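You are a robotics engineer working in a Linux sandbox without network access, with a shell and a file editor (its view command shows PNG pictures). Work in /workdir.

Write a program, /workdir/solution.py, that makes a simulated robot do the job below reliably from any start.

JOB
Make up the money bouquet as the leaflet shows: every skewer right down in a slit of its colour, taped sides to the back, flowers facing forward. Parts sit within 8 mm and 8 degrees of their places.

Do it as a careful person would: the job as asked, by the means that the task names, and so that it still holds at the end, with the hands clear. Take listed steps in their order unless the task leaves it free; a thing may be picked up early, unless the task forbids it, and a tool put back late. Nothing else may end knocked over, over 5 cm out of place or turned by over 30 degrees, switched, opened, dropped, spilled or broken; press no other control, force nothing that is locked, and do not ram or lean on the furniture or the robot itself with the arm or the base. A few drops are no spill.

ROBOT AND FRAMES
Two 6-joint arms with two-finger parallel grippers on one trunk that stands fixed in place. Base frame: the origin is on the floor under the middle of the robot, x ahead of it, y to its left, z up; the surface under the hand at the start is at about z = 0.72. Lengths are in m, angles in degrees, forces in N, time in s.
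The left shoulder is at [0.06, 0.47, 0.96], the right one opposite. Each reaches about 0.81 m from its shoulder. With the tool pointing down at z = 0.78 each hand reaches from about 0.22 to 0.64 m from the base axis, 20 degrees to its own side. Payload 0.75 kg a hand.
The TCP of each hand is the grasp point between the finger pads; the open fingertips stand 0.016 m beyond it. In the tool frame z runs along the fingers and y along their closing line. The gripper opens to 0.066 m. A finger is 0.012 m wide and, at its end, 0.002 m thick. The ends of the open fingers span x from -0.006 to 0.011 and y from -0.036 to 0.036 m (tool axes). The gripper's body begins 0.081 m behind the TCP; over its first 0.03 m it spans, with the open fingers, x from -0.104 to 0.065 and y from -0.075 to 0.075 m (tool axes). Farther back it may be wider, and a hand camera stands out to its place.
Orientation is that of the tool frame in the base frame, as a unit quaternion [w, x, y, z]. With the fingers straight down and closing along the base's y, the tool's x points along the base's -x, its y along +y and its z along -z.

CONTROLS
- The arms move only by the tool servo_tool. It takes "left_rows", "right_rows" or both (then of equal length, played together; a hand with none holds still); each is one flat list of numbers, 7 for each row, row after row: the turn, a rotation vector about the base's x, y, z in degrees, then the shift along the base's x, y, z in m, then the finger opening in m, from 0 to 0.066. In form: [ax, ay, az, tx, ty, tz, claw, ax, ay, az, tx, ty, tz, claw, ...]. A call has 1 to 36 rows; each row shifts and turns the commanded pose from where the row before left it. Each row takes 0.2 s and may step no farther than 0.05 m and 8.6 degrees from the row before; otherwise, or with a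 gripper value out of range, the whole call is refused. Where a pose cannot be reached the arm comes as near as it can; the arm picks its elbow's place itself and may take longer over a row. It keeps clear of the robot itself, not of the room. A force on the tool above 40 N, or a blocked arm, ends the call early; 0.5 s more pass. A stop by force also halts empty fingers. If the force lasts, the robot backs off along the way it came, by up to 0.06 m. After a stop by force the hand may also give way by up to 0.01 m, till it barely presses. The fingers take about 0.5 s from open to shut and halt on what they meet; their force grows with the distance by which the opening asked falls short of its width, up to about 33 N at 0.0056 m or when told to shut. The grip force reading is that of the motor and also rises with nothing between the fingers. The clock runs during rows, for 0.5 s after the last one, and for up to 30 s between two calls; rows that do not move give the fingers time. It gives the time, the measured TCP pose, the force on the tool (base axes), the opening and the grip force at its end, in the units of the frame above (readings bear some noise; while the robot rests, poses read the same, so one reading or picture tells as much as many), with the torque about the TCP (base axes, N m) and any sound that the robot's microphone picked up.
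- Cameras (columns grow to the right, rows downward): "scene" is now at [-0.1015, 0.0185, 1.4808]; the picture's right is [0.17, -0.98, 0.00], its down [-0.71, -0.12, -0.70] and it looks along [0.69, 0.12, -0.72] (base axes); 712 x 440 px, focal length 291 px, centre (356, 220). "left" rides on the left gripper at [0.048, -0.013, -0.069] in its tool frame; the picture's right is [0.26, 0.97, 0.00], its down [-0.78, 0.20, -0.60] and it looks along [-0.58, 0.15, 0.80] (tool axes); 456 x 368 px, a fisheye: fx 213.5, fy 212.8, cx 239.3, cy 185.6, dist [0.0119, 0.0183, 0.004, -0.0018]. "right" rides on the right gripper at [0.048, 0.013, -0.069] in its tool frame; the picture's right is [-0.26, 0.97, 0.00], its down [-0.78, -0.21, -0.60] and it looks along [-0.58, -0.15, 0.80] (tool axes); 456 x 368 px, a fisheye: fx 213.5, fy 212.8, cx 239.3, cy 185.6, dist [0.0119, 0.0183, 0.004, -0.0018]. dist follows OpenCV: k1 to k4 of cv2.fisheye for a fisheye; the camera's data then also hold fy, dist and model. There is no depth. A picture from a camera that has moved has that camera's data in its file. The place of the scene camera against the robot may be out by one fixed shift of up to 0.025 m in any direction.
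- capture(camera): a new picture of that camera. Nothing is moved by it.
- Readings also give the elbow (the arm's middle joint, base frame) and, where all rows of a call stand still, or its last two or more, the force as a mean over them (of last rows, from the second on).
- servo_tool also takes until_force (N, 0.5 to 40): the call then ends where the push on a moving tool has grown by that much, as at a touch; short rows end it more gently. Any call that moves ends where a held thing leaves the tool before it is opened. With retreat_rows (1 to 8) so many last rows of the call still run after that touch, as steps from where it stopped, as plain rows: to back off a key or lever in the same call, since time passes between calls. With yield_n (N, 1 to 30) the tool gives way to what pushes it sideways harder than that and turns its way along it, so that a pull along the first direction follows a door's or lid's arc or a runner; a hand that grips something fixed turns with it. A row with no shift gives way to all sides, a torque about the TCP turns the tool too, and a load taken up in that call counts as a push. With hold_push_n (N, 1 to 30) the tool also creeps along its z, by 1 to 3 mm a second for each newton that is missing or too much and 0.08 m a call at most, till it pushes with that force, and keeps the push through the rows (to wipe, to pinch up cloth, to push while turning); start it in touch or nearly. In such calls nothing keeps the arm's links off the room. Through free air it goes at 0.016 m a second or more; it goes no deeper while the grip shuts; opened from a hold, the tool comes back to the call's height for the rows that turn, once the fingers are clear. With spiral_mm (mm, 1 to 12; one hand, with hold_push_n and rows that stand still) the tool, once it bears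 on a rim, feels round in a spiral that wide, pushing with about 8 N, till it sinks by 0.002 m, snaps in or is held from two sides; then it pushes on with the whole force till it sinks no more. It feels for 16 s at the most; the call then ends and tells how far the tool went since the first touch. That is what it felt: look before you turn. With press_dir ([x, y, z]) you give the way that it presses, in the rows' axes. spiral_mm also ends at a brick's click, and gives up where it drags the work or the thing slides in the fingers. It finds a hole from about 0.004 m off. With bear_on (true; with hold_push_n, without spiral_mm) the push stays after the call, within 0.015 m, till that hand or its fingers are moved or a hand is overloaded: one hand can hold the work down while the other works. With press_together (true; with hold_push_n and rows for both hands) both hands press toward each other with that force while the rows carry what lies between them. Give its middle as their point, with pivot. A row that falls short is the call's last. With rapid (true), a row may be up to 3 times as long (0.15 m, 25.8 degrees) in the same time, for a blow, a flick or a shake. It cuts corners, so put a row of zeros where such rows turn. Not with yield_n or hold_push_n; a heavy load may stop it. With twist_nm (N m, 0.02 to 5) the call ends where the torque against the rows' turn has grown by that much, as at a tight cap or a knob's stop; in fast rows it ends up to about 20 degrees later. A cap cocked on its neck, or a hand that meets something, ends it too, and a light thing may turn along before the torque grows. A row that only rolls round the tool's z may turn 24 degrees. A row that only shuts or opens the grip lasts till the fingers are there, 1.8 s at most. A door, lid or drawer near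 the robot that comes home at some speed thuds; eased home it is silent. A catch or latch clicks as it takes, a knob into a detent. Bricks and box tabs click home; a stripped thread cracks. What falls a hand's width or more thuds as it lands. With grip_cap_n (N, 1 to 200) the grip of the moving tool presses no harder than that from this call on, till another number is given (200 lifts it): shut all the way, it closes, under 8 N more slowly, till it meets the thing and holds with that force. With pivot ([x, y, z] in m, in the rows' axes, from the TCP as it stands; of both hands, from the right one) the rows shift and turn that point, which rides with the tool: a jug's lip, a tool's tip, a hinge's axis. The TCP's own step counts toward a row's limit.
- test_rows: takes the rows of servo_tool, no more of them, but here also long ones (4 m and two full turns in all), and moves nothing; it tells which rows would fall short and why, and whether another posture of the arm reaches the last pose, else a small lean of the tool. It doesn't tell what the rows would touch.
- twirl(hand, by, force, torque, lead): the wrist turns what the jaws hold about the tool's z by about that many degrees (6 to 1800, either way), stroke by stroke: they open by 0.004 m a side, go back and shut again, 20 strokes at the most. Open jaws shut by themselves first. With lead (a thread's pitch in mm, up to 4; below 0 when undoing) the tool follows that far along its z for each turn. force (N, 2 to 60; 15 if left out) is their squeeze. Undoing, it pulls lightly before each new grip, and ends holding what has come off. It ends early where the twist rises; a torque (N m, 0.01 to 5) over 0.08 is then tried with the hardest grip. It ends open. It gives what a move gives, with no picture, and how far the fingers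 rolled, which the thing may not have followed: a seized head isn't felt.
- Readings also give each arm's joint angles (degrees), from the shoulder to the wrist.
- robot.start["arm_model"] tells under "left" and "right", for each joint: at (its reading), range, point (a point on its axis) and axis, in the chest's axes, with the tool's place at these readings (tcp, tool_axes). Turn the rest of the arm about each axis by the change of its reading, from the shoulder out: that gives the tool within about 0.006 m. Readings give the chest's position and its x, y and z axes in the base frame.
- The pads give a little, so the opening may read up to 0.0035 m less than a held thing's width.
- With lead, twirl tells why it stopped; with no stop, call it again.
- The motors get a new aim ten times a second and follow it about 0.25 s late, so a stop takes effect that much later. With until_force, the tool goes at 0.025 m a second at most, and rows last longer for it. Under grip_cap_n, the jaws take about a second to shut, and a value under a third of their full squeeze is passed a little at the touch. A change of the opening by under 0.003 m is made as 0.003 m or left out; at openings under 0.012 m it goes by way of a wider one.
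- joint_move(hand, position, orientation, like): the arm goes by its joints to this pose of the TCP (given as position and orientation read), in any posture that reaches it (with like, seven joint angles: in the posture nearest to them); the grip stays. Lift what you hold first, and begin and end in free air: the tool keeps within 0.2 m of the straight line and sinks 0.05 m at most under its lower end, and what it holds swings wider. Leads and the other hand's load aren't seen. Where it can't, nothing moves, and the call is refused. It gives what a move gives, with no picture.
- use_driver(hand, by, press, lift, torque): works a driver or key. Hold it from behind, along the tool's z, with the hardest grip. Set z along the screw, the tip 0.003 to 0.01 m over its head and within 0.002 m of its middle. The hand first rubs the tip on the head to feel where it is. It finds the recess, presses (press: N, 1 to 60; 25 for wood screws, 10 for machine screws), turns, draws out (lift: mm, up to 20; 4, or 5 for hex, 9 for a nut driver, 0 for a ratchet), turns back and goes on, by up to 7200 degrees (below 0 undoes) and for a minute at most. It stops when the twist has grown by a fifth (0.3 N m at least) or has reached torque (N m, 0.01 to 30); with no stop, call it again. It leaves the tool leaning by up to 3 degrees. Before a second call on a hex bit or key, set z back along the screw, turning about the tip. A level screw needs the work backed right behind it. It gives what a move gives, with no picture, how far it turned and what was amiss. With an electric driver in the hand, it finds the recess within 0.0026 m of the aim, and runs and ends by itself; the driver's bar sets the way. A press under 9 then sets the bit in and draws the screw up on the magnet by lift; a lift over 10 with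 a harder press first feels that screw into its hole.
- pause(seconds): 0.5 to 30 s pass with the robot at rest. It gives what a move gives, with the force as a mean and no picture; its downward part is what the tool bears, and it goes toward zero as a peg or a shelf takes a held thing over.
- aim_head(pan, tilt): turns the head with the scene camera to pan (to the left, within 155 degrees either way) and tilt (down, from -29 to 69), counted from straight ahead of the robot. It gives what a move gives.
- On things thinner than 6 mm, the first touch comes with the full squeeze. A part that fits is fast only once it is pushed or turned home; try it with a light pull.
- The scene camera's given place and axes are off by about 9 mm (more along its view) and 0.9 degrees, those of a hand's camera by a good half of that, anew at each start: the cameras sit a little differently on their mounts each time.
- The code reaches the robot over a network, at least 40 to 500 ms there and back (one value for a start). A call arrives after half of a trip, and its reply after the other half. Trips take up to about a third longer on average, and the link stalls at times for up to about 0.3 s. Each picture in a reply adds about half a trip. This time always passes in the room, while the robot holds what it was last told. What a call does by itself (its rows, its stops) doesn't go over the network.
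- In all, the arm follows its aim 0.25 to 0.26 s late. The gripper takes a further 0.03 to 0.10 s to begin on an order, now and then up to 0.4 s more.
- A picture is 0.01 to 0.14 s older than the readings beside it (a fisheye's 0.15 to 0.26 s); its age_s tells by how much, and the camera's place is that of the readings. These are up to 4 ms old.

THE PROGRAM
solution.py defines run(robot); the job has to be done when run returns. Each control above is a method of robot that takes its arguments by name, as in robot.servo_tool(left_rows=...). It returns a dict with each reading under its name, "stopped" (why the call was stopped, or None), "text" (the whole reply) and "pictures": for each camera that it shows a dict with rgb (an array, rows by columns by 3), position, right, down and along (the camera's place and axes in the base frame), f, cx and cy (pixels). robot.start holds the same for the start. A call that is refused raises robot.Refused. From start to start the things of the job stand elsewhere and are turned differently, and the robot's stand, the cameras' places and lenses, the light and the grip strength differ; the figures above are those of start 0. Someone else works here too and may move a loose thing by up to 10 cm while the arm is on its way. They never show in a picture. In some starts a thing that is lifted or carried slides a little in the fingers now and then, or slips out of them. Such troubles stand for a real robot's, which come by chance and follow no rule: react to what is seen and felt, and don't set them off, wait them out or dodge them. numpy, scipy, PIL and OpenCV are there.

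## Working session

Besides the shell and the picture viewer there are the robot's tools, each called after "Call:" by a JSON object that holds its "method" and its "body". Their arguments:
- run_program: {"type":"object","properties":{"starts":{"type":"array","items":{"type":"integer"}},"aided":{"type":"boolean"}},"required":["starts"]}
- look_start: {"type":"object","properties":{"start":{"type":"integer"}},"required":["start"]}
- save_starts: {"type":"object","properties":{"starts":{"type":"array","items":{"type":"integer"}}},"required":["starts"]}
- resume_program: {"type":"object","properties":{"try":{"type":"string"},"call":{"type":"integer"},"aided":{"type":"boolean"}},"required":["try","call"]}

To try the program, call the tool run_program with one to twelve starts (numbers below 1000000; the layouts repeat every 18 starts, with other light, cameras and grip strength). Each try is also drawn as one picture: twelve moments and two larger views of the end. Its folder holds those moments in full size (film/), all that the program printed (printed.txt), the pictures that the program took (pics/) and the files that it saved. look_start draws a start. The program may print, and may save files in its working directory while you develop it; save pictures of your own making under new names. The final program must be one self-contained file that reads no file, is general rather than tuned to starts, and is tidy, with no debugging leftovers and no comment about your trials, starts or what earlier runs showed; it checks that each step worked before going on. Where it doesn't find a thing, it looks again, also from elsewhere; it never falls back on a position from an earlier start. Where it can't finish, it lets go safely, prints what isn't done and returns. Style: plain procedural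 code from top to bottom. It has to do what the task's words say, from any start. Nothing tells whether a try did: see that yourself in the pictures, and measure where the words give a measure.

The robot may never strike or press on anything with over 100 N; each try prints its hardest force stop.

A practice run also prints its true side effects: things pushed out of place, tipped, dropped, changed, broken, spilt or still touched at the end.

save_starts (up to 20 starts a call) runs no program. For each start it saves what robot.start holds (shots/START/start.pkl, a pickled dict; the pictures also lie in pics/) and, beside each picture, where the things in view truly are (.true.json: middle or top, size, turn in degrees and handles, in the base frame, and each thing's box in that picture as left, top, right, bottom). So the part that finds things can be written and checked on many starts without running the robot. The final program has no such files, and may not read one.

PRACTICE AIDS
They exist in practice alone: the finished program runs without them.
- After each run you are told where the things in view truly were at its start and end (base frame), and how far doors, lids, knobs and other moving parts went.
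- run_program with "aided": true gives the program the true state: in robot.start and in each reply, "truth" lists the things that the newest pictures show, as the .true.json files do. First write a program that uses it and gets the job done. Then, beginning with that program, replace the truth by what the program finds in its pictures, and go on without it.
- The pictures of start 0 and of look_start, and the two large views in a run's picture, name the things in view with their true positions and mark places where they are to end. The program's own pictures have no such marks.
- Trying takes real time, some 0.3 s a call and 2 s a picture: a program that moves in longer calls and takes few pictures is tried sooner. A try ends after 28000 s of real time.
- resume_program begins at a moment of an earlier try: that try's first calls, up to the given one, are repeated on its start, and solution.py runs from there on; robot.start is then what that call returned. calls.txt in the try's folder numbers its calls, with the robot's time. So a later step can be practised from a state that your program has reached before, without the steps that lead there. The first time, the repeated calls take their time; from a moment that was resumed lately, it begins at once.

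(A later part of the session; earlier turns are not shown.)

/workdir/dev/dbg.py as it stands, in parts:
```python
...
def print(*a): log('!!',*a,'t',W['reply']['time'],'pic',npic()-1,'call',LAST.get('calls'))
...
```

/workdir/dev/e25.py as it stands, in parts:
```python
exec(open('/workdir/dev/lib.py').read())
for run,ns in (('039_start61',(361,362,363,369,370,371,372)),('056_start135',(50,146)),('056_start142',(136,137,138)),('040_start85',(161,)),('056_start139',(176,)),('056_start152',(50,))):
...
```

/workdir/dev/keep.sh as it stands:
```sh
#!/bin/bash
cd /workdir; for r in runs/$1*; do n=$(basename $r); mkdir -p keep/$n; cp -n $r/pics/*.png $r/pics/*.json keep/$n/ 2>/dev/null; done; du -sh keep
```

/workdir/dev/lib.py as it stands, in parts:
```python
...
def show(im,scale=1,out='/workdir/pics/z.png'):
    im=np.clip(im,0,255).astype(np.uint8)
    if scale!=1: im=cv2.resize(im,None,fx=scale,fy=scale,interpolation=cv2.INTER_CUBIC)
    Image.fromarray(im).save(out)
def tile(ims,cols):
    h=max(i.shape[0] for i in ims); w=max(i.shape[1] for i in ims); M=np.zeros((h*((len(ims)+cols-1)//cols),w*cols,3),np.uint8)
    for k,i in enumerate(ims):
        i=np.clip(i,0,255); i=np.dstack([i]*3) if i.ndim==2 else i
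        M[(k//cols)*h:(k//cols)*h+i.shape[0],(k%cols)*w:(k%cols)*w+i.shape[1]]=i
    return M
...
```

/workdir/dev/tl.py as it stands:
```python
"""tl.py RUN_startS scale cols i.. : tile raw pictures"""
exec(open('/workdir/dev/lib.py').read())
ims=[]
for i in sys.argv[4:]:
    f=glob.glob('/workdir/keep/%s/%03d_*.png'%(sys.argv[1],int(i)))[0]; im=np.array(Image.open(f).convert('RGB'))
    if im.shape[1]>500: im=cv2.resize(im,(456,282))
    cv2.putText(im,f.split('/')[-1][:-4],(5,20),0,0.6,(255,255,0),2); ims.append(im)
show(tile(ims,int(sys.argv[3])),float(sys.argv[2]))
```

Call:
{"method": "run_program", "body": {"starts": [222,223,224,225,226,227,228,229,230,231,232,233]}}

```text
start 222: the program ran to its end; ended at 2922 s after 1408 calls; force stops 0; side effects: none; picture: runs/073_start222/film.png
truly, at the start (base frame, m): banknote on a skewer middle [0.342, 0.155, 0.849], turned -90.0 degrees; banknote on a skewer middle [0.402, 0.2, 0.849], turned -90.0 degrees; banknote on a skewer middle [0.462, 0.155, 0.849], turned -90.0 degrees; banknote on a skewer middle [0.522, 0.2, 0.849], turned -90.0 degrees; banknote on a skewer middle [0.582, 0.155, 0.849], turned -90.0 degrees; yellow wafers on a skewer middle [0.577, -0.305, 0.82], turned -90.0 degrees; green crackers on a skewer middle [0.538, -0.38, 0.809], turned -90.0 degrees; purple sweet on a skewer middle [0.497, -0.305, 0.818], turned -90.0 degrees; blue greeting on a skewer middle [0.464, -0.38, 0.792], turned -90.0 degrees; black owl on a skewer middle [0.424, -0.305, 0.798], turned -90.0 degrees; red silk daisy middle [0.628, -0.363, 0.728], turned 1.0 degrees; orange silk daisy middle [0.336, -0.019, 0.728], turned 38.0 degrees; wrapped foot with marked slits middle [0.535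, -0.08, 0.868], turned -90.0 degrees; pink thank-you topper middle [0.426, 0.356, 0.78], turned -90.0 degrees; purple sweet carton middle [0.32, 0.36, 0.755], turned -90.0 degrees; purple sweet carton middle [0.32, 0.43, 0.755], turned -90.0 degrees
truly, at the end (base frame, m): banknote on a skewer middle [0.542, -0.082, 0.885], turned -91.0 degrees; banknote on a skewer middle [0.534, -0.034, 0.881], turned -87.0 degrees; banknote on a skewer middle [0.534, -0.126, 0.881], turned -94.0 degrees; banknote on a skewer middle [0.525, 0.008, 0.872], turned -83.0 degrees; banknote on a skewer middle [0.524, -0.168, 0.872], turned -97.0 degrees; yellow wafers on a skewer middle [0.481, -0.081, 0.859], turned -90.0 degrees; green crackers on a skewer middle [0.481, -0.023, 0.843], turned -90.0 degrees; purple sweet on a skewer middle [0.481, -0.138, 0.852], turned -91.0 degrees; blue greeting on a skewer middle [0.453, -0.063, 0.828], turned -92.0 degrees; black owl on a skewer middle [0.451, -0.107, 0.833], turned -86.0 degrees; red silk daisy middle [0.453, -0.025, 0.816], turned -102.0 degrees; orange silk daisy middle [0.452, -0.135, 0.815], turned -78.0 degrees; pink thank-you topper middle [0.426, 0.356, 0.78], turned -90.0 degrees; purple sweet carton middle [0.32, 0.43, 0.755], turned -90.0 degrees; purple sweet carton middle [0.32, 0.5, 0.755], turned -90.0 degrees; purple sweet carton middle [0.32, 0.36, 0.755], turned -90.0 degrees
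pink slit: it is not seen in its slit
the bouquet is made up

start 223: the program ran to its end; ended at 3371 s after 1588 calls; force stops 1, the hardest at 40 N; side effects: none; picture: runs/073_start223/film.png
truly, at the start (base frame, m): banknote on a skewer middle [0.392, 0.205, 0.849], turned -90.0 degrees; banknote on a skewer middle [0.452, 0.25, 0.849], turned -90.0 degrees; banknote on a skewer middle [0.512, 0.205, 0.849], turned -90.0 degrees; banknote on a skewer middle [0.572, 0.25, 0.849], turned -90.0 degrees; banknote on a skewer middle [0.632, 0.205, 0.849], turned -90.0 degrees; yellow wafers on a skewer middle [0.627, -0.255, 0.82], turned -90.0 degrees; green crackers on a skewer middle [0.588, -0.33, 0.809], turned -90.0 degrees; purple sweet on a skewer middle [0.547, -0.255, 0.818], turned -90.0 degrees; blue greeting on a skewer middle [0.514, -0.33, 0.792], turned -90.0 degrees; black owl on a skewer middle [0.474, -0.255, 0.798], turned -90.0 degrees; red silk daisy middle [0.443, 0.011, 0.728], turned -178.0 degrees; orange silk daisy middle [0.695, -0.213, 0.728], turned -29.0 degrees; wrapped foot with marked slits middle [0.585, -0.03, 0.868], turned -90.0 degrees
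truly, at the end (base frame, m): banknote on a skewer middle [0.592, -0.028, 0.885], turned -90.0 degrees; banknote on a skewer middle [0.584, 0.017, 0.881], turned -87.0 degrees; banknote on a skewer middle [0.584, -0.075, 0.881], turned -93.0 degrees; banknote on a skewer middle [0.575, 0.059, 0.872], turned -83.0 degrees; banknote on a skewer middle [0.575, -0.118, 0.872], turned -97.0 degrees; yellow wafers on a skewer middle [0.531, -0.031, 0.859], turned -90.0 degrees; green crackers on a skewer middle [0.53, 0.027, 0.843], turned -90.0 degrees; purple sweet on a skewer middle [0.531, -0.088, 0.852], turned -90.0 degrees; blue greeting on a skewer middle [0.503, -0.013, 0.828], turned -92.0 degrees; black owl on a skewer middle [0.502, -0.056, 0.833], turned -85.0 degrees; red silk daisy middle [0.503, 0.026, 0.816], turned -101.0 degrees; orange silk daisy middle [0.503, -0.085, 0.815], turned -78.0 degrees; purple sweet carton middle [0.37, 0.48, 0.755], turned -90.0 degrees; pink thank-you topper middle [0.476, 0.406, 0.78], turned -90.0 degrees; purple sweet carton middle [0.37, 0.41, 0.755], turned -90.0 degrees; purple sweet carton middle [0.37, 0.55, 0.755], turned -90.0 degrees
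red slit: it cannot be made out in the hand
red slit: the fingers closed on nothing
red slit: it is not where it was
red slit: the skewer does not turn square
orange slit: it has slipped out of the fingers
the bouquet is made up

start 224: the program ran to its end; ended at 2686 s after 1365 calls; force stops 0; side effects: none; picture: runs/073_start224/film.png
truly, at the start (base frame, m): banknote on a skewer middle [0.292, 0.305, 0.849], turned -90.0 degrees; banknote on a skewer middle [0.352, 0.35, 0.849], turned -90.0 degrees; banknote on a skewer middle [0.412, 0.305, 0.849], turned -90.0 degrees; banknote on a skewer middle [0.472, 0.35, 0.849], turned -90.0 degrees; banknote on a skewer middle [0.532, 0.305, 0.849], turned -90.0 degrees; yellow wafers on a skewer middle [0.527, -0.155, 0.82], turned -90.0 degrees; green crackers on a skewer middle [0.488, -0.23, 0.809], turned -90.0 degrees; purple sweet on a skewer middle [0.447, -0.155, 0.818], turned -90.0 degrees; blue greeting on a skewer middle [0.414, -0.23, 0.792], turned -90.0 degrees; black owl on a skewer middle [0.374, -0.155, 0.798], turned -90.0 degrees; red silk daisy middle [0.298, -0.048, 0.725], turned -130.0 degrees; orange silk daisy middle [0.305, -0.054, 0.728], turned 109.0 degrees; wrapped foot with marked slits middle [0.485, 0.07, 0.868], turned -90.0 degrees; bouquet leaflet middle [0.736, 0.07, 1.069], turned -90.0 degrees; pink thank-you topper middle [0.376, 0.506, 0.78], turned -90.0 degrees
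truly, at the end (base frame, m): banknote on a skewer middle [0.492, 0.069, 0.885], turned -90.0 degrees; banknote on a skewer middle [0.484, 0.115, 0.881], turned -87.0 degrees; banknote on a skewer middle [0.484, 0.023, 0.881], turned -93.0 degrees; banknote on a skewer middle [0.475, 0.158, 0.872], turned -83.0 degrees; banknote on a skewer middle [0.475, -0.019, 0.872], turned -97.0 degrees; yellow wafers on a skewer middle [0.431, 0.068, 0.859], turned -90.0 degrees; green crackers on a skewer middle [0.43, 0.126, 0.843], turned -90.0 degrees; purple sweet on a skewer middle [0.43, 0.011, 0.852], turned -90.0 degrees; blue greeting on a skewer middle [0.403, 0.086, 0.828], turned -92.0 degrees; black owl on a skewer middle [0.402, 0.042, 0.833], turned -85.0 degrees; red silk daisy middle [0.403, 0.124, 0.816], turned -101.0 degrees; orange silk daisy middle [0.403, 0.014, 0.815], turned -78.0 degrees; pink thank-you topper middle [0.376, 0.506, 0.78], turned -90.0 degrees; purple sweet carton middle [0.27, 0.51, 0.755], turned -90.0 degrees; purple sweet carton middle [0.27, 0.58, 0.755], turned -90.0 degrees; purple sweet carton middle [0.27, 0.65, 0.755], turned -90.0 degrees
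blue slit: the slit is out of reach
orange slit: the skewer has rolled over between the fingers
the bouquet is made up

start 225: the program ran to its end; ended at 2674 s after 1234 calls; force stops 0; side effects: none; picture: runs/073_start225/film.png
truly, at the start (base frame, m): banknote on a skewer middle [0.292, 0.305, 0.849], turned -90.0 degrees; banknote on a skewer middle [0.352, 0.35, 0.849], turned -90.0 degrees; banknote on a skewer middle [0.412, 0.305, 0.849], turned -90.0 degrees; banknote on a skewer middle [0.472, 0.35, 0.849], turned -90.0 degrees; banknote on a skewer middle [0.532, 0.305, 0.849], turned -90.0 degrees; yellow wafers on a skewer middle [0.527, -0.155, 0.82], turned -90.0 degrees; green crackers on a skewer middle [0.488, -0.23, 0.809], turned -90.0 degrees; purple sweet on a skewer middle [0.448, -0.155, 0.818], turned -90.0 degrees; blue greeting on a skewer middle [0.414, -0.23, 0.792], turned -90.0 degrees; black owl on a skewer middle [0.374, -0.155, 0.798], turned -90.0 degrees; red silk daisy middle [0.387, -0.243, 0.762], turned 176.0 degrees; orange silk daisy middle [0.292, 0.122, 0.728], turned 168.0 degrees; wrapped foot with marked slits middle [0.485, 0.07, 0.868], turned -90.0 degrees; bouquet leaflet middle [0.736, 0.07, 1.069], turned -90.0 degrees; pink thank-you topper middle [0.375, 0.506, 0.78], turned -90.0 degrees; purple sweet carton middle [0.27, 0.51, 0.755], turned -90.0 degrees
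truly, at the end (base frame, m): banknote on a skewer middle [0.492, 0.072, 0.885], turned -90.0 degrees; banknote on a skewer middle [0.484, 0.117, 0.881], turned -87.0 degrees; banknote on a skewer middle [0.484, 0.025, 0.881], turned -93.0 degrees; banknote on a skewer middle [0.474, 0.159, 0.872], turned -83.0 degrees; banknote on a skewer middle [0.474, -0.018, 0.872], turned -97.0 degrees; yellow wafers on a skewer middle [0.431, 0.069, 0.859], turned -90.0 degrees; green crackers on a skewer middle [0.43, 0.127, 0.843], turned -90.0 degrees; purple sweet on a skewer middle [0.43, 0.012, 0.852], turned -90.0 degrees; blue greeting on a skewer middle [0.403, 0.087, 0.828], turned -92.0 degrees; black owl on a skewer middle [0.401, 0.044, 0.833], turned -85.0 degrees; red silk daisy middle [0.402, 0.126, 0.816], turned -101.0 degrees; orange silk daisy middle [0.403, 0.015, 0.815], turned -78.0 degrees; pink thank-you topper middle [0.375, 0.506, 0.78], turned -90.0 degrees; purple sweet carton middle [0.27, 0.51, 0.755], turned -90.0 degrees; purple sweet carton middle [0.27, 0.58, 0.755], turned -90.0 degrees; purple sweet carton middle [0.27, 0.65, 0.755], turned -90.0 degrees
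the bouquet is made up

start 226: the program ran to its end; ended at 2529 s after 1192 calls; force stops 0; side effects: none; picture: runs/073_start226/film.png
truly, at the start (base frame, m): banknote on a skewer middle [0.342, 0.155, 0.849], turned -90.0 degrees; banknote on a skewer middle [0.402, 0.2, 0.849], turned -90.0 degrees; banknote on a skewer middle [0.462, 0.155, 0.849], turned -90.0 degrees; banknote on a skewer middle [0.522, 0.2, 0.849], turned -90.0 degrees; banknote on a skewer middle [0.582, 0.155, 0.849], turned -90.0 degrees; yellow wafers on a skewer middle [0.577, -0.305, 0.82], turned -90.0 degrees; green crackers on a skewer middle [0.538, -0.38, 0.809], turned -90.0 degrees; purple sweet on a skewer middle [0.497, -0.305, 0.818], turned -90.0 degrees; blue greeting on a skewer middle [0.464, -0.38, 0.792], turned -90.0 degrees; black owl on a skewer middle [0.424, -0.305, 0.798], turned -90.0 degrees; red silk daisy middle [0.29, -0.244, 0.728], turned -30.0 degrees; orange silk daisy middle [0.378, 0.027, 0.728], turned -179.0 degrees; wrapped foot with marked slits middle [0.535, -0.08, 0.868], turned -90.0 degrees; pink thank-you topper middle [0.426, 0.356, 0.78], turned -90.0 degrees; purple sweet carton middle [0.32, 0.36, 0.755], turned -90.0 degrees; purple sweet carton middle [0.32, 0.43, 0.755], turned -90.0 degrees
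truly, at the end (base frame, m): banknote on a skewer middle [0.542, -0.08, 0.885], turned -91.0 degrees; banknote on a skewer middle [0.534, -0.034, 0.881], turned -87.0 degrees; banknote on a skewer middle [0.533, -0.126, 0.881], turned -94.0 degrees; banknote on a skewer middle [0.525, 0.008, 0.872], turned -84.0 degrees; banknote on a skewer middle [0.523, -0.169, 0.872], turned -98.0 degrees; yellow wafers on a skewer middle [0.481, -0.081, 0.859], turned -91.0 degrees; green crackers on a skewer middle [0.483, -0.023, 0.843], turned -90.0 degrees; purple sweet on a skewer middle [0.481, -0.138, 0.852], turned -91.0 degrees; blue greeting on a skewer middle [0.453, -0.063, 0.828], turned -93.0 degrees; black owl on a skewer middle [0.451, -0.106, 0.833], turned -86.0 degrees; red silk daisy middle [0.453, -0.024, 0.816], turned -102.0 degrees; orange silk daisy middle [0.452, -0.135, 0.815], turned -79.0 degrees; pink thank-you topper middle [0.426, 0.356, 0.78], turned -90.0 degrees; purple sweet carton middle [0.32, 0.43, 0.755], turned -90.0 degrees; purple sweet carton middle [0.32, 0.5, 0.755], turned -90.0 degrees; purple sweet carton middle [0.32, 0.36, 0.755], turned -90.0 degrees
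the bouquet is made up

start 227: the program ran to its end; ended at 2533 s after 1259 calls; force stops 0; side effects: none; picture: runs/073_start227/film.png
truly, at the start (base frame, m): banknote on a skewer middle [0.392, 0.155, 0.849], turned -90.0 degrees; banknote on a skewer middle [0.452, 0.2, 0.849], turned -90.0 degrees; banknote on a skewer middle [0.512, 0.155, 0.849], turned -90.0 degrees; banknote on a skewer middle [0.572, 0.2, 0.849], turned -90.0 degrees; banknote on a skewer middle [0.632, 0.155, 0.849], turned -90.0 degrees; yellow wafers on a skewer middle [0.628, -0.305, 0.82], turned -90.0 degrees; green crackers on a skewer middle [0.588, -0.38, 0.809], turned -90.0 degrees; purple sweet on a skewer middle [0.548, -0.305, 0.818], turned -90.0 degrees; blue greeting on a skewer middle [0.514, -0.38, 0.792], turned -90.0 degrees; black owl on a skewer middle [0.474, -0.305, 0.798], turned -90.0 degrees; red silk daisy middle [0.358, -0.244, 0.728], turned -169.0 degrees; orange silk daisy middle [0.39, -0.082, 0.728], turned 145.0 degrees; wrapped foot with marked slits middle [0.586, -0.08, 0.868], turned -90.0 degrees; pink thank-you topper middle [0.476, 0.356, 0.78], turned -90.0 degrees; purple sweet carton middle [0.37, 0.36, 0.755], turned -90.0 degrees
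truly, at the end (base frame, m): banknote on a skewer middle [0.592, -0.08, 0.885], turned -90.0 degrees; banknote on a skewer middle [0.584, -0.033, 0.881], turned -87.0 degrees; banknote on a skewer middle [0.584, -0.125, 0.881], turned -93.0 degrees; banknote on a skewer middle [0.575, 0.009, 0.872], turned -83.0 degrees; banknote on a skewer middle [0.575, -0.168, 0.872], turned -97.0 degrees; yellow wafers on a skewer middle [0.532, -0.08, 0.859], turned -90.0 degrees; green crackers on a skewer middle [0.53, -0.023, 0.843], turned -90.0 degrees; purple sweet on a skewer middle [0.531, -0.138, 0.852], turned -90.0 degrees; blue greeting on a skewer middle [0.503, -0.063, 0.828], turned -92.0 degrees; black owl on a skewer middle [0.502, -0.106, 0.833], turned -85.0 degrees; red silk daisy middle [0.503, -0.024, 0.816], turned -101.0 degrees; orange silk daisy middle [0.503, -0.135, 0.815], turned -78.0 degrees; purple sweet carton middle [0.37, 0.5, 0.755], turned -90.0 degrees; purple sweet carton middle [0.37, 0.43, 0.755], turned -90.0 degrees; purple sweet carton middle [0.37, 0.57, 0.755], turned -90.0 degrees; pink thank-you topper middle [0.476, 0.356, 0.78], turned -90.0 degrees
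the bouquet is made up

start 228: the program ran to its end; ended at 2654 s after 1294 calls; force stops 0; side effects: none; picture: runs/073_start228/film.png
truly, at the start (base frame, m): banknote on a skewer middle [0.292, 0.255, 0.849], turned -90.0 degrees; banknote on a skewer middle [0.352, 0.3, 0.849], turned -90.0 degrees; banknote on a skewer middle [0.412, 0.255, 0.849], turned -90.0 degrees; banknote on a skewer middle [0.472, 0.3, 0.849], turned -90.0 degrees; banknote on a skewer middle [0.532, 0.255, 0.849], turned -90.0 degrees; yellow wafers on a skewer middle [0.527, -0.205, 0.82], turned -90.0 degrees; green crackers on a skewer middle [0.488, -0.28, 0.809], turned -90.0 degrees; purple sweet on a skewer middle [0.447, -0.205, 0.818], turned -90.0 degrees; blue greeting on a skewer middle [0.414, -0.28, 0.792], turned -90.0 degrees; black owl on a skewer middle [0.374, -0.205, 0.798], turned -90.0 degrees; red silk daisy middle [0.293, 0.009, 0.728], turned -118.0 degrees; orange silk daisy middle [0.298, -0.066, 0.728], turned -99.0 degrees; wrapped foot with marked slits middle [0.485, 0.02, 0.868], turned -90.0 degrees; bouquet leaflet middle [0.743, 0.019, 1.069], turned -90.0 degrees
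truly, at the end (base frame, m): banknote on a skewer middle [0.492, 0.022, 0.885], turned -90.0 degrees; banknote on a skewer middle [0.484, 0.067, 0.881], turned -87.0 degrees; banknote on a skewer middle [0.484, -0.025, 0.881], turned -93.0 degrees; banknote on a skewer middle [0.475, 0.109, 0.872], turned -83.0 degrees; banknote on a skewer middle [0.475, -0.068, 0.872], turned -97.0 degrees; yellow wafers on a skewer middle [0.431, 0.019, 0.859], turned -90.0 degrees; green crackers on a skewer middle [0.43, 0.077, 0.843], turned -90.0 degrees; purple sweet on a skewer middle [0.431, -0.038, 0.852], turned -90.0 degrees; blue greeting on a skewer middle [0.403, 0.037, 0.828], turned -92.0 degrees; black owl on a skewer middle [0.402, -0.006, 0.833], turned -85.0 degrees; red silk daisy middle [0.403, 0.076, 0.816], turned -101.0 degrees; orange silk daisy middle [0.403, -0.035, 0.815], turned -78.0 degrees; pink thank-you topper middle [0.376, 0.456, 0.78], turned -90.0 degrees; purple sweet carton middle [0.27, 0.46, 0.755], turned -90.0 degrees; purple sweet carton middle [0.27, 0.53, 0.755], turned -90.0 degrees; purple sweet carton middle [0.27, 0.6, 0.755], turned -90.0 degrees
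pink slit: the slit is out of reach
orange slit: it is not where it was
the bouquet is made up

start 229: the program ran to its end; ended at 2594 s after 1278 calls; force stops 0; side effects: none; picture: runs/073_start229/film.png
truly, at the start (base frame, m): banknote on a skewer middle [0.292, 0.255, 0.849], turned -90.0 degrees; banknote on a skewer middle [0.352, 0.3, 0.849], turned -90.0 degrees; banknote on a skewer middle [0.412, 0.255, 0.849], turned -90.0 degrees; banknote on a skewer middle [0.472, 0.3, 0.849], turned -90.0 degrees; banknote on a skewer middle [0.532, 0.255, 0.849], turned -90.0 degrees; yellow wafers on a skewer middle [0.527, -0.205, 0.82], turned -90.0 degrees; green crackers on a skewer middle [0.488, -0.28, 0.809], turned -90.0 degrees; purple sweet on a skewer middle [0.447, -0.205, 0.818], turned -90.0 degrees; blue greeting on a skewer middle [0.415, -0.28, 0.792], turned -90.0 degrees; black owl on a skewer middle [0.374, -0.205, 0.798], turned -90.0 degrees; red silk daisy middle [0.293, -0.092, 0.728], turned -179.0 degrees; orange silk daisy middle [0.365, -0.302, 0.751], turned 116.0 degrees; wrapped foot with marked slits middle [0.485, 0.02, 0.868], turned -90.0 degrees; pink thank-you topper middle [0.376, 0.456, 0.78], turned -90.0 degrees; purple sweet carton middle [0.27, 0.46, 0.755], turned -90.0 degrees; bouquet leaflet middle [0.736, 0.02, 1.069], turned -90.0 degrees
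truly, at the end (base frame, m): banknote on a skewer middle [0.492, 0.02, 0.885], turned -90.0 degrees; banknote on a skewer middle [0.484, 0.067, 0.881], turned -87.0 degrees; banknote on a skewer middle [0.484, -0.025, 0.881], turned -93.0 degrees; banknote on a skewer middle [0.475, 0.109, 0.872], turned -83.0 degrees; banknote on a skewer middle [0.475, -0.068, 0.872], turned -97.0 degrees; yellow wafers on a skewer middle [0.431, 0.019, 0.859], turned -90.0 degrees; green crackers on a skewer middle [0.43, 0.077, 0.843], turned -90.0 degrees; purple sweet on a skewer middle [0.43, -0.038, 0.852], turned -90.0 degrees; blue greeting on a skewer middle [0.403, 0.037, 0.828], turned -92.0 degrees; black owl on a skewer middle [0.402, -0.006, 0.833], turned -85.0 degrees; red silk daisy middle [0.403, 0.076, 0.816], turned -101.0 degrees; orange silk daisy middle [0.403, -0.035, 0.815], turned -78.0 degrees; pink thank-you topper middle [0.376, 0.456, 0.78], turned -90.0 degrees; purple sweet carton middle [0.27, 0.46, 0.755], turned -90.0 degrees; purple sweet carton middle [0.27, 0.53, 0.755], turned -90.0 degrees; purple sweet carton middle [0.27, 0.6, 0.755], turned -90.0 degrees
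the bouquet is made up

start 230: the program ran to its end; ended at 2616 s after 1306 calls; force stops 0; side effects: none; picture: runs/073_start230/film.png
truly, at the start (base frame, m): banknote on a skewer middle [0.292, 0.105, 0.849], turned -90.0 degrees; banknote on a skewer middle [0.352, 0.15, 0.849], turned -90.0 degrees; banknote on a skewer middle [0.412, 0.105, 0.849], turned -90.0 degrees; banknote on a skewer middle [0.472, 0.15, 0.849], turned -90.0 degrees; banknote on a skewer middle [0.532, 0.105, 0.849], turned -90.0 degrees; yellow wafers on a skewer middle [0.528, -0.355, 0.82], turned -90.0 degrees; green crackers on a skewer middle [0.488, -0.43, 0.809], turned -90.0 degrees; purple sweet on a skewer middle [0.448, -0.355, 0.818], turned -90.0 degrees; blue greeting on a skewer middle [0.414, -0.43, 0.792], turned -90.0 degrees; black owl on a skewer middle [0.374, -0.355, 0.798], turned -90.0 degrees; red silk daisy middle [0.313, -0.285, 0.728], turned -118.0 degrees; orange silk daisy middle [0.262, -0.183, 0.728], turned 55.0 degrees; wrapped foot with marked slits middle [0.486, -0.13, 0.868], turned -90.0 degrees; pink thank-you topper middle [0.376, 0.306, 0.78], turned -90.0 degrees; purple sweet carton middle [0.27, 0.31, 0.755], turned -90.0 degrees
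truly, at the end (base frame, m): banknote on a skewer middle [0.492, -0.129, 0.885], turned -90.0 degrees; banknote on a skewer middle [0.484, -0.083, 0.881], turned -87.0 degrees; banknote on a skewer middle [0.484, -0.175, 0.881], turned -93.0 degrees; banknote on a skewer middle [0.474, -0.041, 0.872], turned -83.0 degrees; banknote on a skewer middle [0.474, -0.218, 0.872], turned -97.0 degrees; yellow wafers on a skewer middle [0.431, -0.13, 0.859], turned -90.0 degrees; green crackers on a skewer middle [0.43, -0.073, 0.843], turned -90.0 degrees; purple sweet on a skewer middle [0.43, -0.188, 0.852], turned -90.0 degrees; blue greeting on a skewer middle [0.403, -0.113, 0.828], turned -92.0 degrees; black owl on a skewer middle [0.401, -0.156, 0.833], turned -85.0 degrees; red silk daisy middle [0.403, -0.074, 0.816], turned -101.0 degrees; orange silk daisy middle [0.403, -0.185, 0.815], turned -78.0 degrees; purple sweet carton middle [0.27, 0.45, 0.755], turned -90.0 degrees; pink thank-you topper middle [0.376, 0.306, 0.78], turned -90.0 degrees; purple sweet carton middle [0.27, 0.52, 0.755], turned -90.0 degrees; purple sweet carton middle [0.27, 0.38, 0.755], turned -90.0 degrees
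the bouquet is made up

start 231: the program ran to its end; ended at 2789 s after 1278 calls; force stops 1, the hardest at 40 N; side effects: none; picture: runs/073_start231/film.png
truly, at the start (base frame, m): banknote on a skewer middle [0.292, 0.155, 0.849], turned -90.0 degrees; banknote on a skewer middle [0.352, 0.2, 0.849], turned -90.0 degrees; banknote on a skewer middle [0.412, 0.155, 0.849], turned -90.0 degrees; banknote on a skewer middle [0.472, 0.2, 0.849], turned -90.0 degrees; banknote on a skewer middle [0.532, 0.155, 0.849], turned -90.0 degrees; yellow wafers on a skewer middle [0.527, -0.305, 0.82], turned -90.0 degrees; green crackers on a skewer middle [0.488, -0.38, 0.809], turned -90.0 degrees; purple sweet on a skewer middle [0.447, -0.305, 0.818], turned -90.0 degrees; blue greeting on a skewer middle [0.414, -0.38, 0.792], turned -90.0 degrees; black owl on a skewer middle [0.374, -0.305, 0.798], turned -90.0 degrees; red silk daisy middle [0.282, -0.197, 0.728], turned 164.0 degrees; orange silk daisy middle [0.309, 0.056, 0.728], turned -71.0 degrees; wrapped foot with marked slits middle [0.485, -0.08, 0.868], turned -90.0 degrees; pink thank-you topper middle [0.376, 0.356, 0.78], turned -90.0 degrees; bouquet leaflet middle [0.736, -0.08, 1.069], turned -90.0 degrees; purple sweet carton middle [0.27, 0.36, 0.755], turned -90.0 degrees
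truly, at the end (base frame, m): banknote on a skewer middle [0.492, -0.08, 0.885], turned -90.0 degrees; banknote on a skewer middle [0.484, -0.033, 0.881], turned -87.0 degrees; banknote on a skewer middle [0.484, -0.125, 0.881], turned -93.0 degrees; banknote on a skewer middle [0.475, 0.009, 0.872], turned -83.0 degrees; banknote on a skewer middle [0.475, -0.168, 0.872], turned -97.0 degrees; yellow wafers on a skewer middle [0.431, -0.081, 0.859], turned -90.0 degrees; green crackers on a skewer middle [0.431, -0.023, 0.843], turned -90.0 degrees; purple sweet on a skewer middle [0.433, -0.138, 0.852], turned -90.0 degrees; blue greeting on a skewer middle [0.403, -0.063, 0.828], turned -92.0 degrees; black owl on a skewer middle [0.402, -0.106, 0.833], turned -85.0 degrees; red silk daisy middle [0.403, -0.024, 0.816], turned -101.0 degrees; orange silk daisy middle [0.403, -0.135, 0.815], turned -78.0 degrees; pink thank-you topper middle [0.376, 0.356, 0.78], turned -90.0 degrees; purple sweet carton middle [0.27, 0.43, 0.755], turned -90.0 degrees; purple sweet carton middle [0.27, 0.5, 0.755], turned -90.0 degrees; purple sweet carton middle [0.27, 0.36, 0.755], turned -90.0 degrees
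pink slit: the hand met something
red slit: it has moved in the fingers
the bouquet is made up

start 232: the program ran to its end; ended at 2392 s after 1180 calls; force stops 0; side effects: none; picture: runs/073_start232/film.png
truly, at the start (base frame, m): banknote on a skewer middle [0.342, 0.255, 0.849], turned -90.0 degrees; banknote on a skewer middle [0.402, 0.3, 0.849], turned -90.0 degrees; banknote on a skewer middle [0.462, 0.255, 0.849], turned -90.0 degrees; banknote on a skewer middle [0.522, 0.3, 0.849], turned -90.0 degrees; banknote on a skewer middle [0.582, 0.255, 0.849], turned -90.0 degrees; yellow wafers on a skewer middle [0.577, -0.205, 0.82], turned -90.0 degrees; green crackers on a skewer middle [0.538, -0.28, 0.809], turned -90.0 degrees; purple sweet on a skewer middle [0.497, -0.205, 0.818], turned -90.0 degrees; blue greeting on a skewer middle [0.464, -0.28, 0.792], turned -90.0 degrees; black owl on a skewer middle [0.424, -0.205, 0.798], turned -90.0 degrees; red silk daisy middle [0.639, -0.331, 0.728], turned 161.0 degrees; orange silk daisy middle [0.299, -0.156, 0.728], turned 88.0 degrees; wrapped foot with marked slits middle [0.535, 0.02, 0.868], turned -90.0 degrees
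truly, at the end (base frame, m): banknote on a skewer middle [0.542, 0.02, 0.885], turned -90.0 degrees; banknote on a skewer middle [0.534, 0.067, 0.881], turned -87.0 degrees; banknote on a skewer middle [0.534, -0.025, 0.881], turned -93.0 degrees; banknote on a skewer middle [0.525, 0.109, 0.872], turned -83.0 degrees; banknote on a skewer middle [0.525, -0.068, 0.872], turned -97.0 degrees; yellow wafers on a skewer middle [0.481, 0.019, 0.859], turned -90.0 degrees; green crackers on a skewer middle [0.48, 0.077, 0.843], turned -90.0 degrees; purple sweet on a skewer middle [0.481, -0.038, 0.852], turned -90.0 degrees; blue greeting on a skewer middle [0.453, 0.037, 0.828], turned -92.0 degrees; black owl on a skewer middle [0.452, -0.006, 0.833], turned -85.0 degrees; red silk daisy middle [0.453, 0.076, 0.816], turned -101.0 degrees; orange silk daisy middle [0.453, -0.035, 0.815], turned -78.0 degrees; pink thank-you topper middle [0.426, 0.456, 0.78], turned -90.0 degrees; purple sweet carton middle [0.32, 0.46, 0.755], turned -90.0 degrees; purple sweet carton middle [0.32, 0.53, 0.755], turned -90.0 degrees; purple sweet carton middle [0.32, 0.6, 0.755], turned -90.0 degrees
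yellow slit: the grasp is out of reach
the bouquet is made up

start 233: the program ran to its end; ended at 3056 s after 1496 calls; force stops 0; side effects: none; picture: runs/073_start233/film.png
truly, at the start (base frame, m): banknote on a skewer middle [0.292, 0.105, 0.849], turned -90.0 degrees; banknote on a skewer middle [0.352, 0.15, 0.849], turned -90.0 degrees; banknote on a skewer middle [0.412, 0.105, 0.849], turned -90.0 degrees; banknote on a skewer middle [0.472, 0.15, 0.849], turned -90.0 degrees; banknote on a skewer middle [0.532, 0.105, 0.849], turned -90.0 degrees; yellow wafers on a skewer middle [0.528, -0.355, 0.82], turned -90.0 degrees; green crackers on a skewer middle [0.488, -0.43, 0.809], turned -90.0 degrees; purple sweet on a skewer middle [0.448, -0.355, 0.818], turned -90.0 degrees; blue greeting on a skewer middle [0.414, -0.43, 0.792], turned -90.0 degrees; black owl on a skewer middle [0.374, -0.355, 0.798], turned -90.0 degrees; red silk daisy middle [0.293, -0.385, 0.762], turned 124.0 degrees; orange silk daisy middle [0.301, -0.269, 0.728], turned 102.0 degrees; wrapped foot with marked slits middle [0.486, -0.13, 0.868], turned -90.0 degrees; pink thank-you topper middle [0.376, 0.306, 0.78], turned -90.0 degrees; purple sweet carton middle [0.27, 0.31, 0.755], turned -90.0 degrees; bouquet leaflet middle [0.736, -0.13, 1.069], turned -90.0 degrees
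truly, at the end (base frame, m): banknote on a skewer middle [0.492, -0.129, 0.885], turned -90.0 degrees; banknote on a skewer middle [0.484, -0.084, 0.881], turned -87.0 degrees; banknote on a skewer middle [0.483, -0.176, 0.881], turned -94.0 degrees; banknote on a skewer middle [0.475, -0.042, 0.872], turned -83.0 degrees; banknote on a skewer middle [0.473, -0.219, 0.872], turned -98.0 degrees; yellow wafers on a skewer middle [0.431, -0.131, 0.859], turned -91.0 degrees; green crackers on a skewer middle [0.432, -0.073, 0.843], turned -90.0 degrees; purple sweet on a skewer middle [0.43, -0.188, 0.852], turned -91.0 degrees; blue greeting on a skewer middle [0.403, -0.113, 0.828], turned -93.0 degrees; black owl on a skewer middle [0.401, -0.156, 0.833], turned -86.0 degrees; red silk daisy middle [0.403, -0.074, 0.816], turned -102.0 degrees; orange silk daisy middle [0.402, -0.185, 0.815], turned -78.0 degrees; pink thank-you topper middle [0.376, 0.306, 0.78], turned -90.0 degrees; purple sweet carton middle [0.27, 0.45, 0.755], turned -90.0 degrees; purple sweet carton middle [0.27, 0.52, 0.755], turned -90.0 degrees; purple sweet carton middle [0.27, 0.38, 0.755], turned -90.0 degrees
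pink slit: the slit is out of reach
the bouquet is made up
```

```bash
cd /workdir; bash dev/keep.sh 073; ls runs/073_start222/film; python3 - <<'E'
exec(open('/workdir/dev/lib.py').read())
ims=[]
for s in range(222,234):
    im=Image.open('/workdir/runs/073_start%d/film.png'%s).convert('RGB')
    if s==222: print(im.size)
    f=sorted(glob.glob('/workdir/runs/073_start%d/film/*'%s))
    im=np.array(Image.open(f[-1]).convert('RGB'))
    if s==222: print(f[-1],im.shape)
    im=cv2.resize(im,(520,int(520*im.shape[0]/im.shape[1])),interpolation=cv2.INTER_AREA)
    cv2.putText(im,str(s),(5,20),0,0.7,(255,255,0),2); ims.append(im)
show(tile(ims,3),1.0)
E
cat > dev/seq.py <<'E'
"""seq.py RUN first_pic : captures as call:picture, with the calls between them"""
import glob,os,sys
r=sys.argv[1]
c=[l.split() for l in open('/workdir/runs/%s/calls.txt'%r)]; c=[x for x in c if x[0].isdigit()]
pics=[os.path.basename(f)[:-4] for f in glob.glob('/workdir/keep/%s/*.png'%r)]
pics=sorted([p for p in pics if p.split('_')[0].isdigit() and int(p.split('_')[0])>0],key=lambda s:int(s.split('_')[0]))
caps=[int(x[0]) for x in c if x[-1]=='capture']
last=0;out=[]
for k,p in zip(caps,pics):
    n,h=p.split('_')
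    if int(n)>int(sys.argv[2]): out.append(('<%d> '%(k-last) if k-last>11 else '')+n+h[0])
    last=k
print(r,' '.join(out))
E
python3 dev/seq.py 073_start223 1050; python3 dev/seq.py 073_start224 1020;  python3 dev/seq.py 073_start228 1130
```

```text
5.2G	keep
00_0s.png
01_48s.png
02_143s.png
03_239s.png
04_378s.png
05_737s.png
06_913s.png
07_1261s.png
08_1554s.png
09_1933s.png
10_2645s.png
11_2922s.png
(1280, 1000)
/workdir/runs/073_start222/film/11_2922s.png (400, 640, 3)
073_start223 <23> 1071l 1075r <17> 1093l 1099l <16> 1115r 1121r 1130r 1133r 1137r 1141r 1144r 1147r 1150r 1151l 1154r 1157r 1160r 1161l 1164r 1167r 1170r 1171l 1172r 1175r 1178r 1181r 1188l 1193l 1196l 1199l 1206l 1209l 1212l 1218l 1221l 1223l 1227l 1230l <21> 1251l 1254l 1257l 1260l 1263l 1266l 1271l 1275l 1282l 1285l 1287l 1290l 1294l <33> 1327l 1331l 1334l <22> 1357l 1363r <17> 1380r 1385l 1388l <26> 1415r 1422r 1431r 1436r 1445r 1448r <14> 1462l 1465l 1468l 1474r 1477r 1480r <34> 1515r 1518r 1523r 1528r 1531r 1536r 1543r 1547r 1552r <26> 1578r 1581l <20> 1601l 1604r <14> 1619r 1622l 1626l 1631r 1632l 1641r 1642l <15> 1657r 1660r
073_start224 1021r 1024r <20> 1045l 1051l <17> 1068l 1071r 1076r 1079r 1085l 1090r 1093r <16> 1109r 1113l 1117l <17> 1135l 1138r 1143r 1147l 1153r 1159r <16> 1175l 1181r 1184r 1190l <28> 1219l 1222l 1225l 1228l 1232l 1236l 1238l 1241l 1244l <12> 1257l 1261r <20> 1281r 1286l 1289l 1294r 1295l 1301l 1310r 1311l 1316l <15> 1332r 1336r 1342r 1346r <12> 1358r 1361l 1364l <20> 1385r 1388r 1397r 1400r 1406r 1415r 1418r <14> 1432l
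073_start228 1136r <13> 1149r 1152l <16> 1169r 1174r 1179r 1183r <14> 1197r 1200r <14> 1214l 1217l 1223r 1229r 1232r 1235r 1238r 1241r 1244r 1248r 1252r 1254r 1260r 1266r <15> 1282r 1288l <18> 1306r 1309r <14> 1323r 1326l 1329l 1333r 1337l 1347r 1348l <14> 1362r
```

View /workdir/pics/z.png

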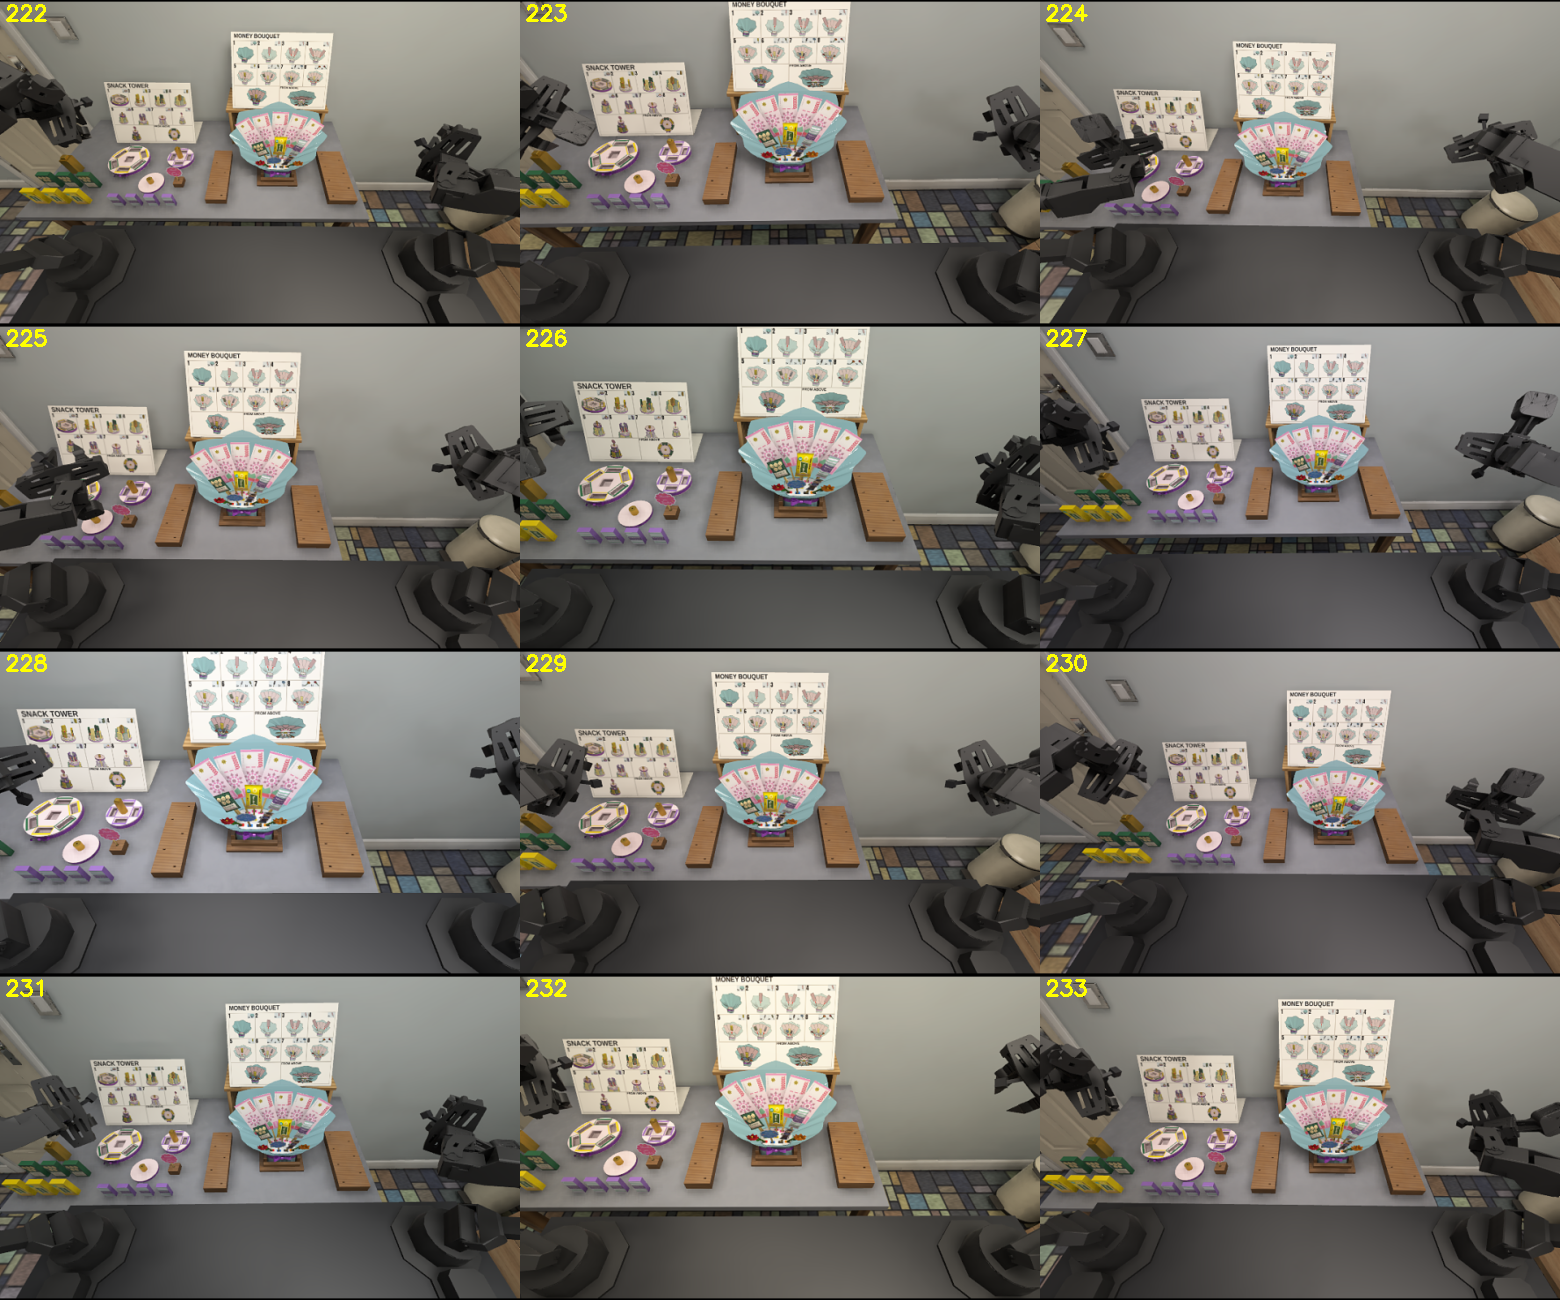

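```bash
cd /workdir && python3 dev/tl.py 073_start223 0.68 5 1071 1075 1093 1099 1115 1121 1130 1133 1141 1150 1151 1164 1171 1181 1196 1480 1515 1523 1536 1552 && cp pics/z.png pics/z1.png && python3 dev/tl.py 073_start224 0.68 5 1159 1175 1181 1184 1190 1219 1228 1236 1244 1257
```

```text
(no output)
```

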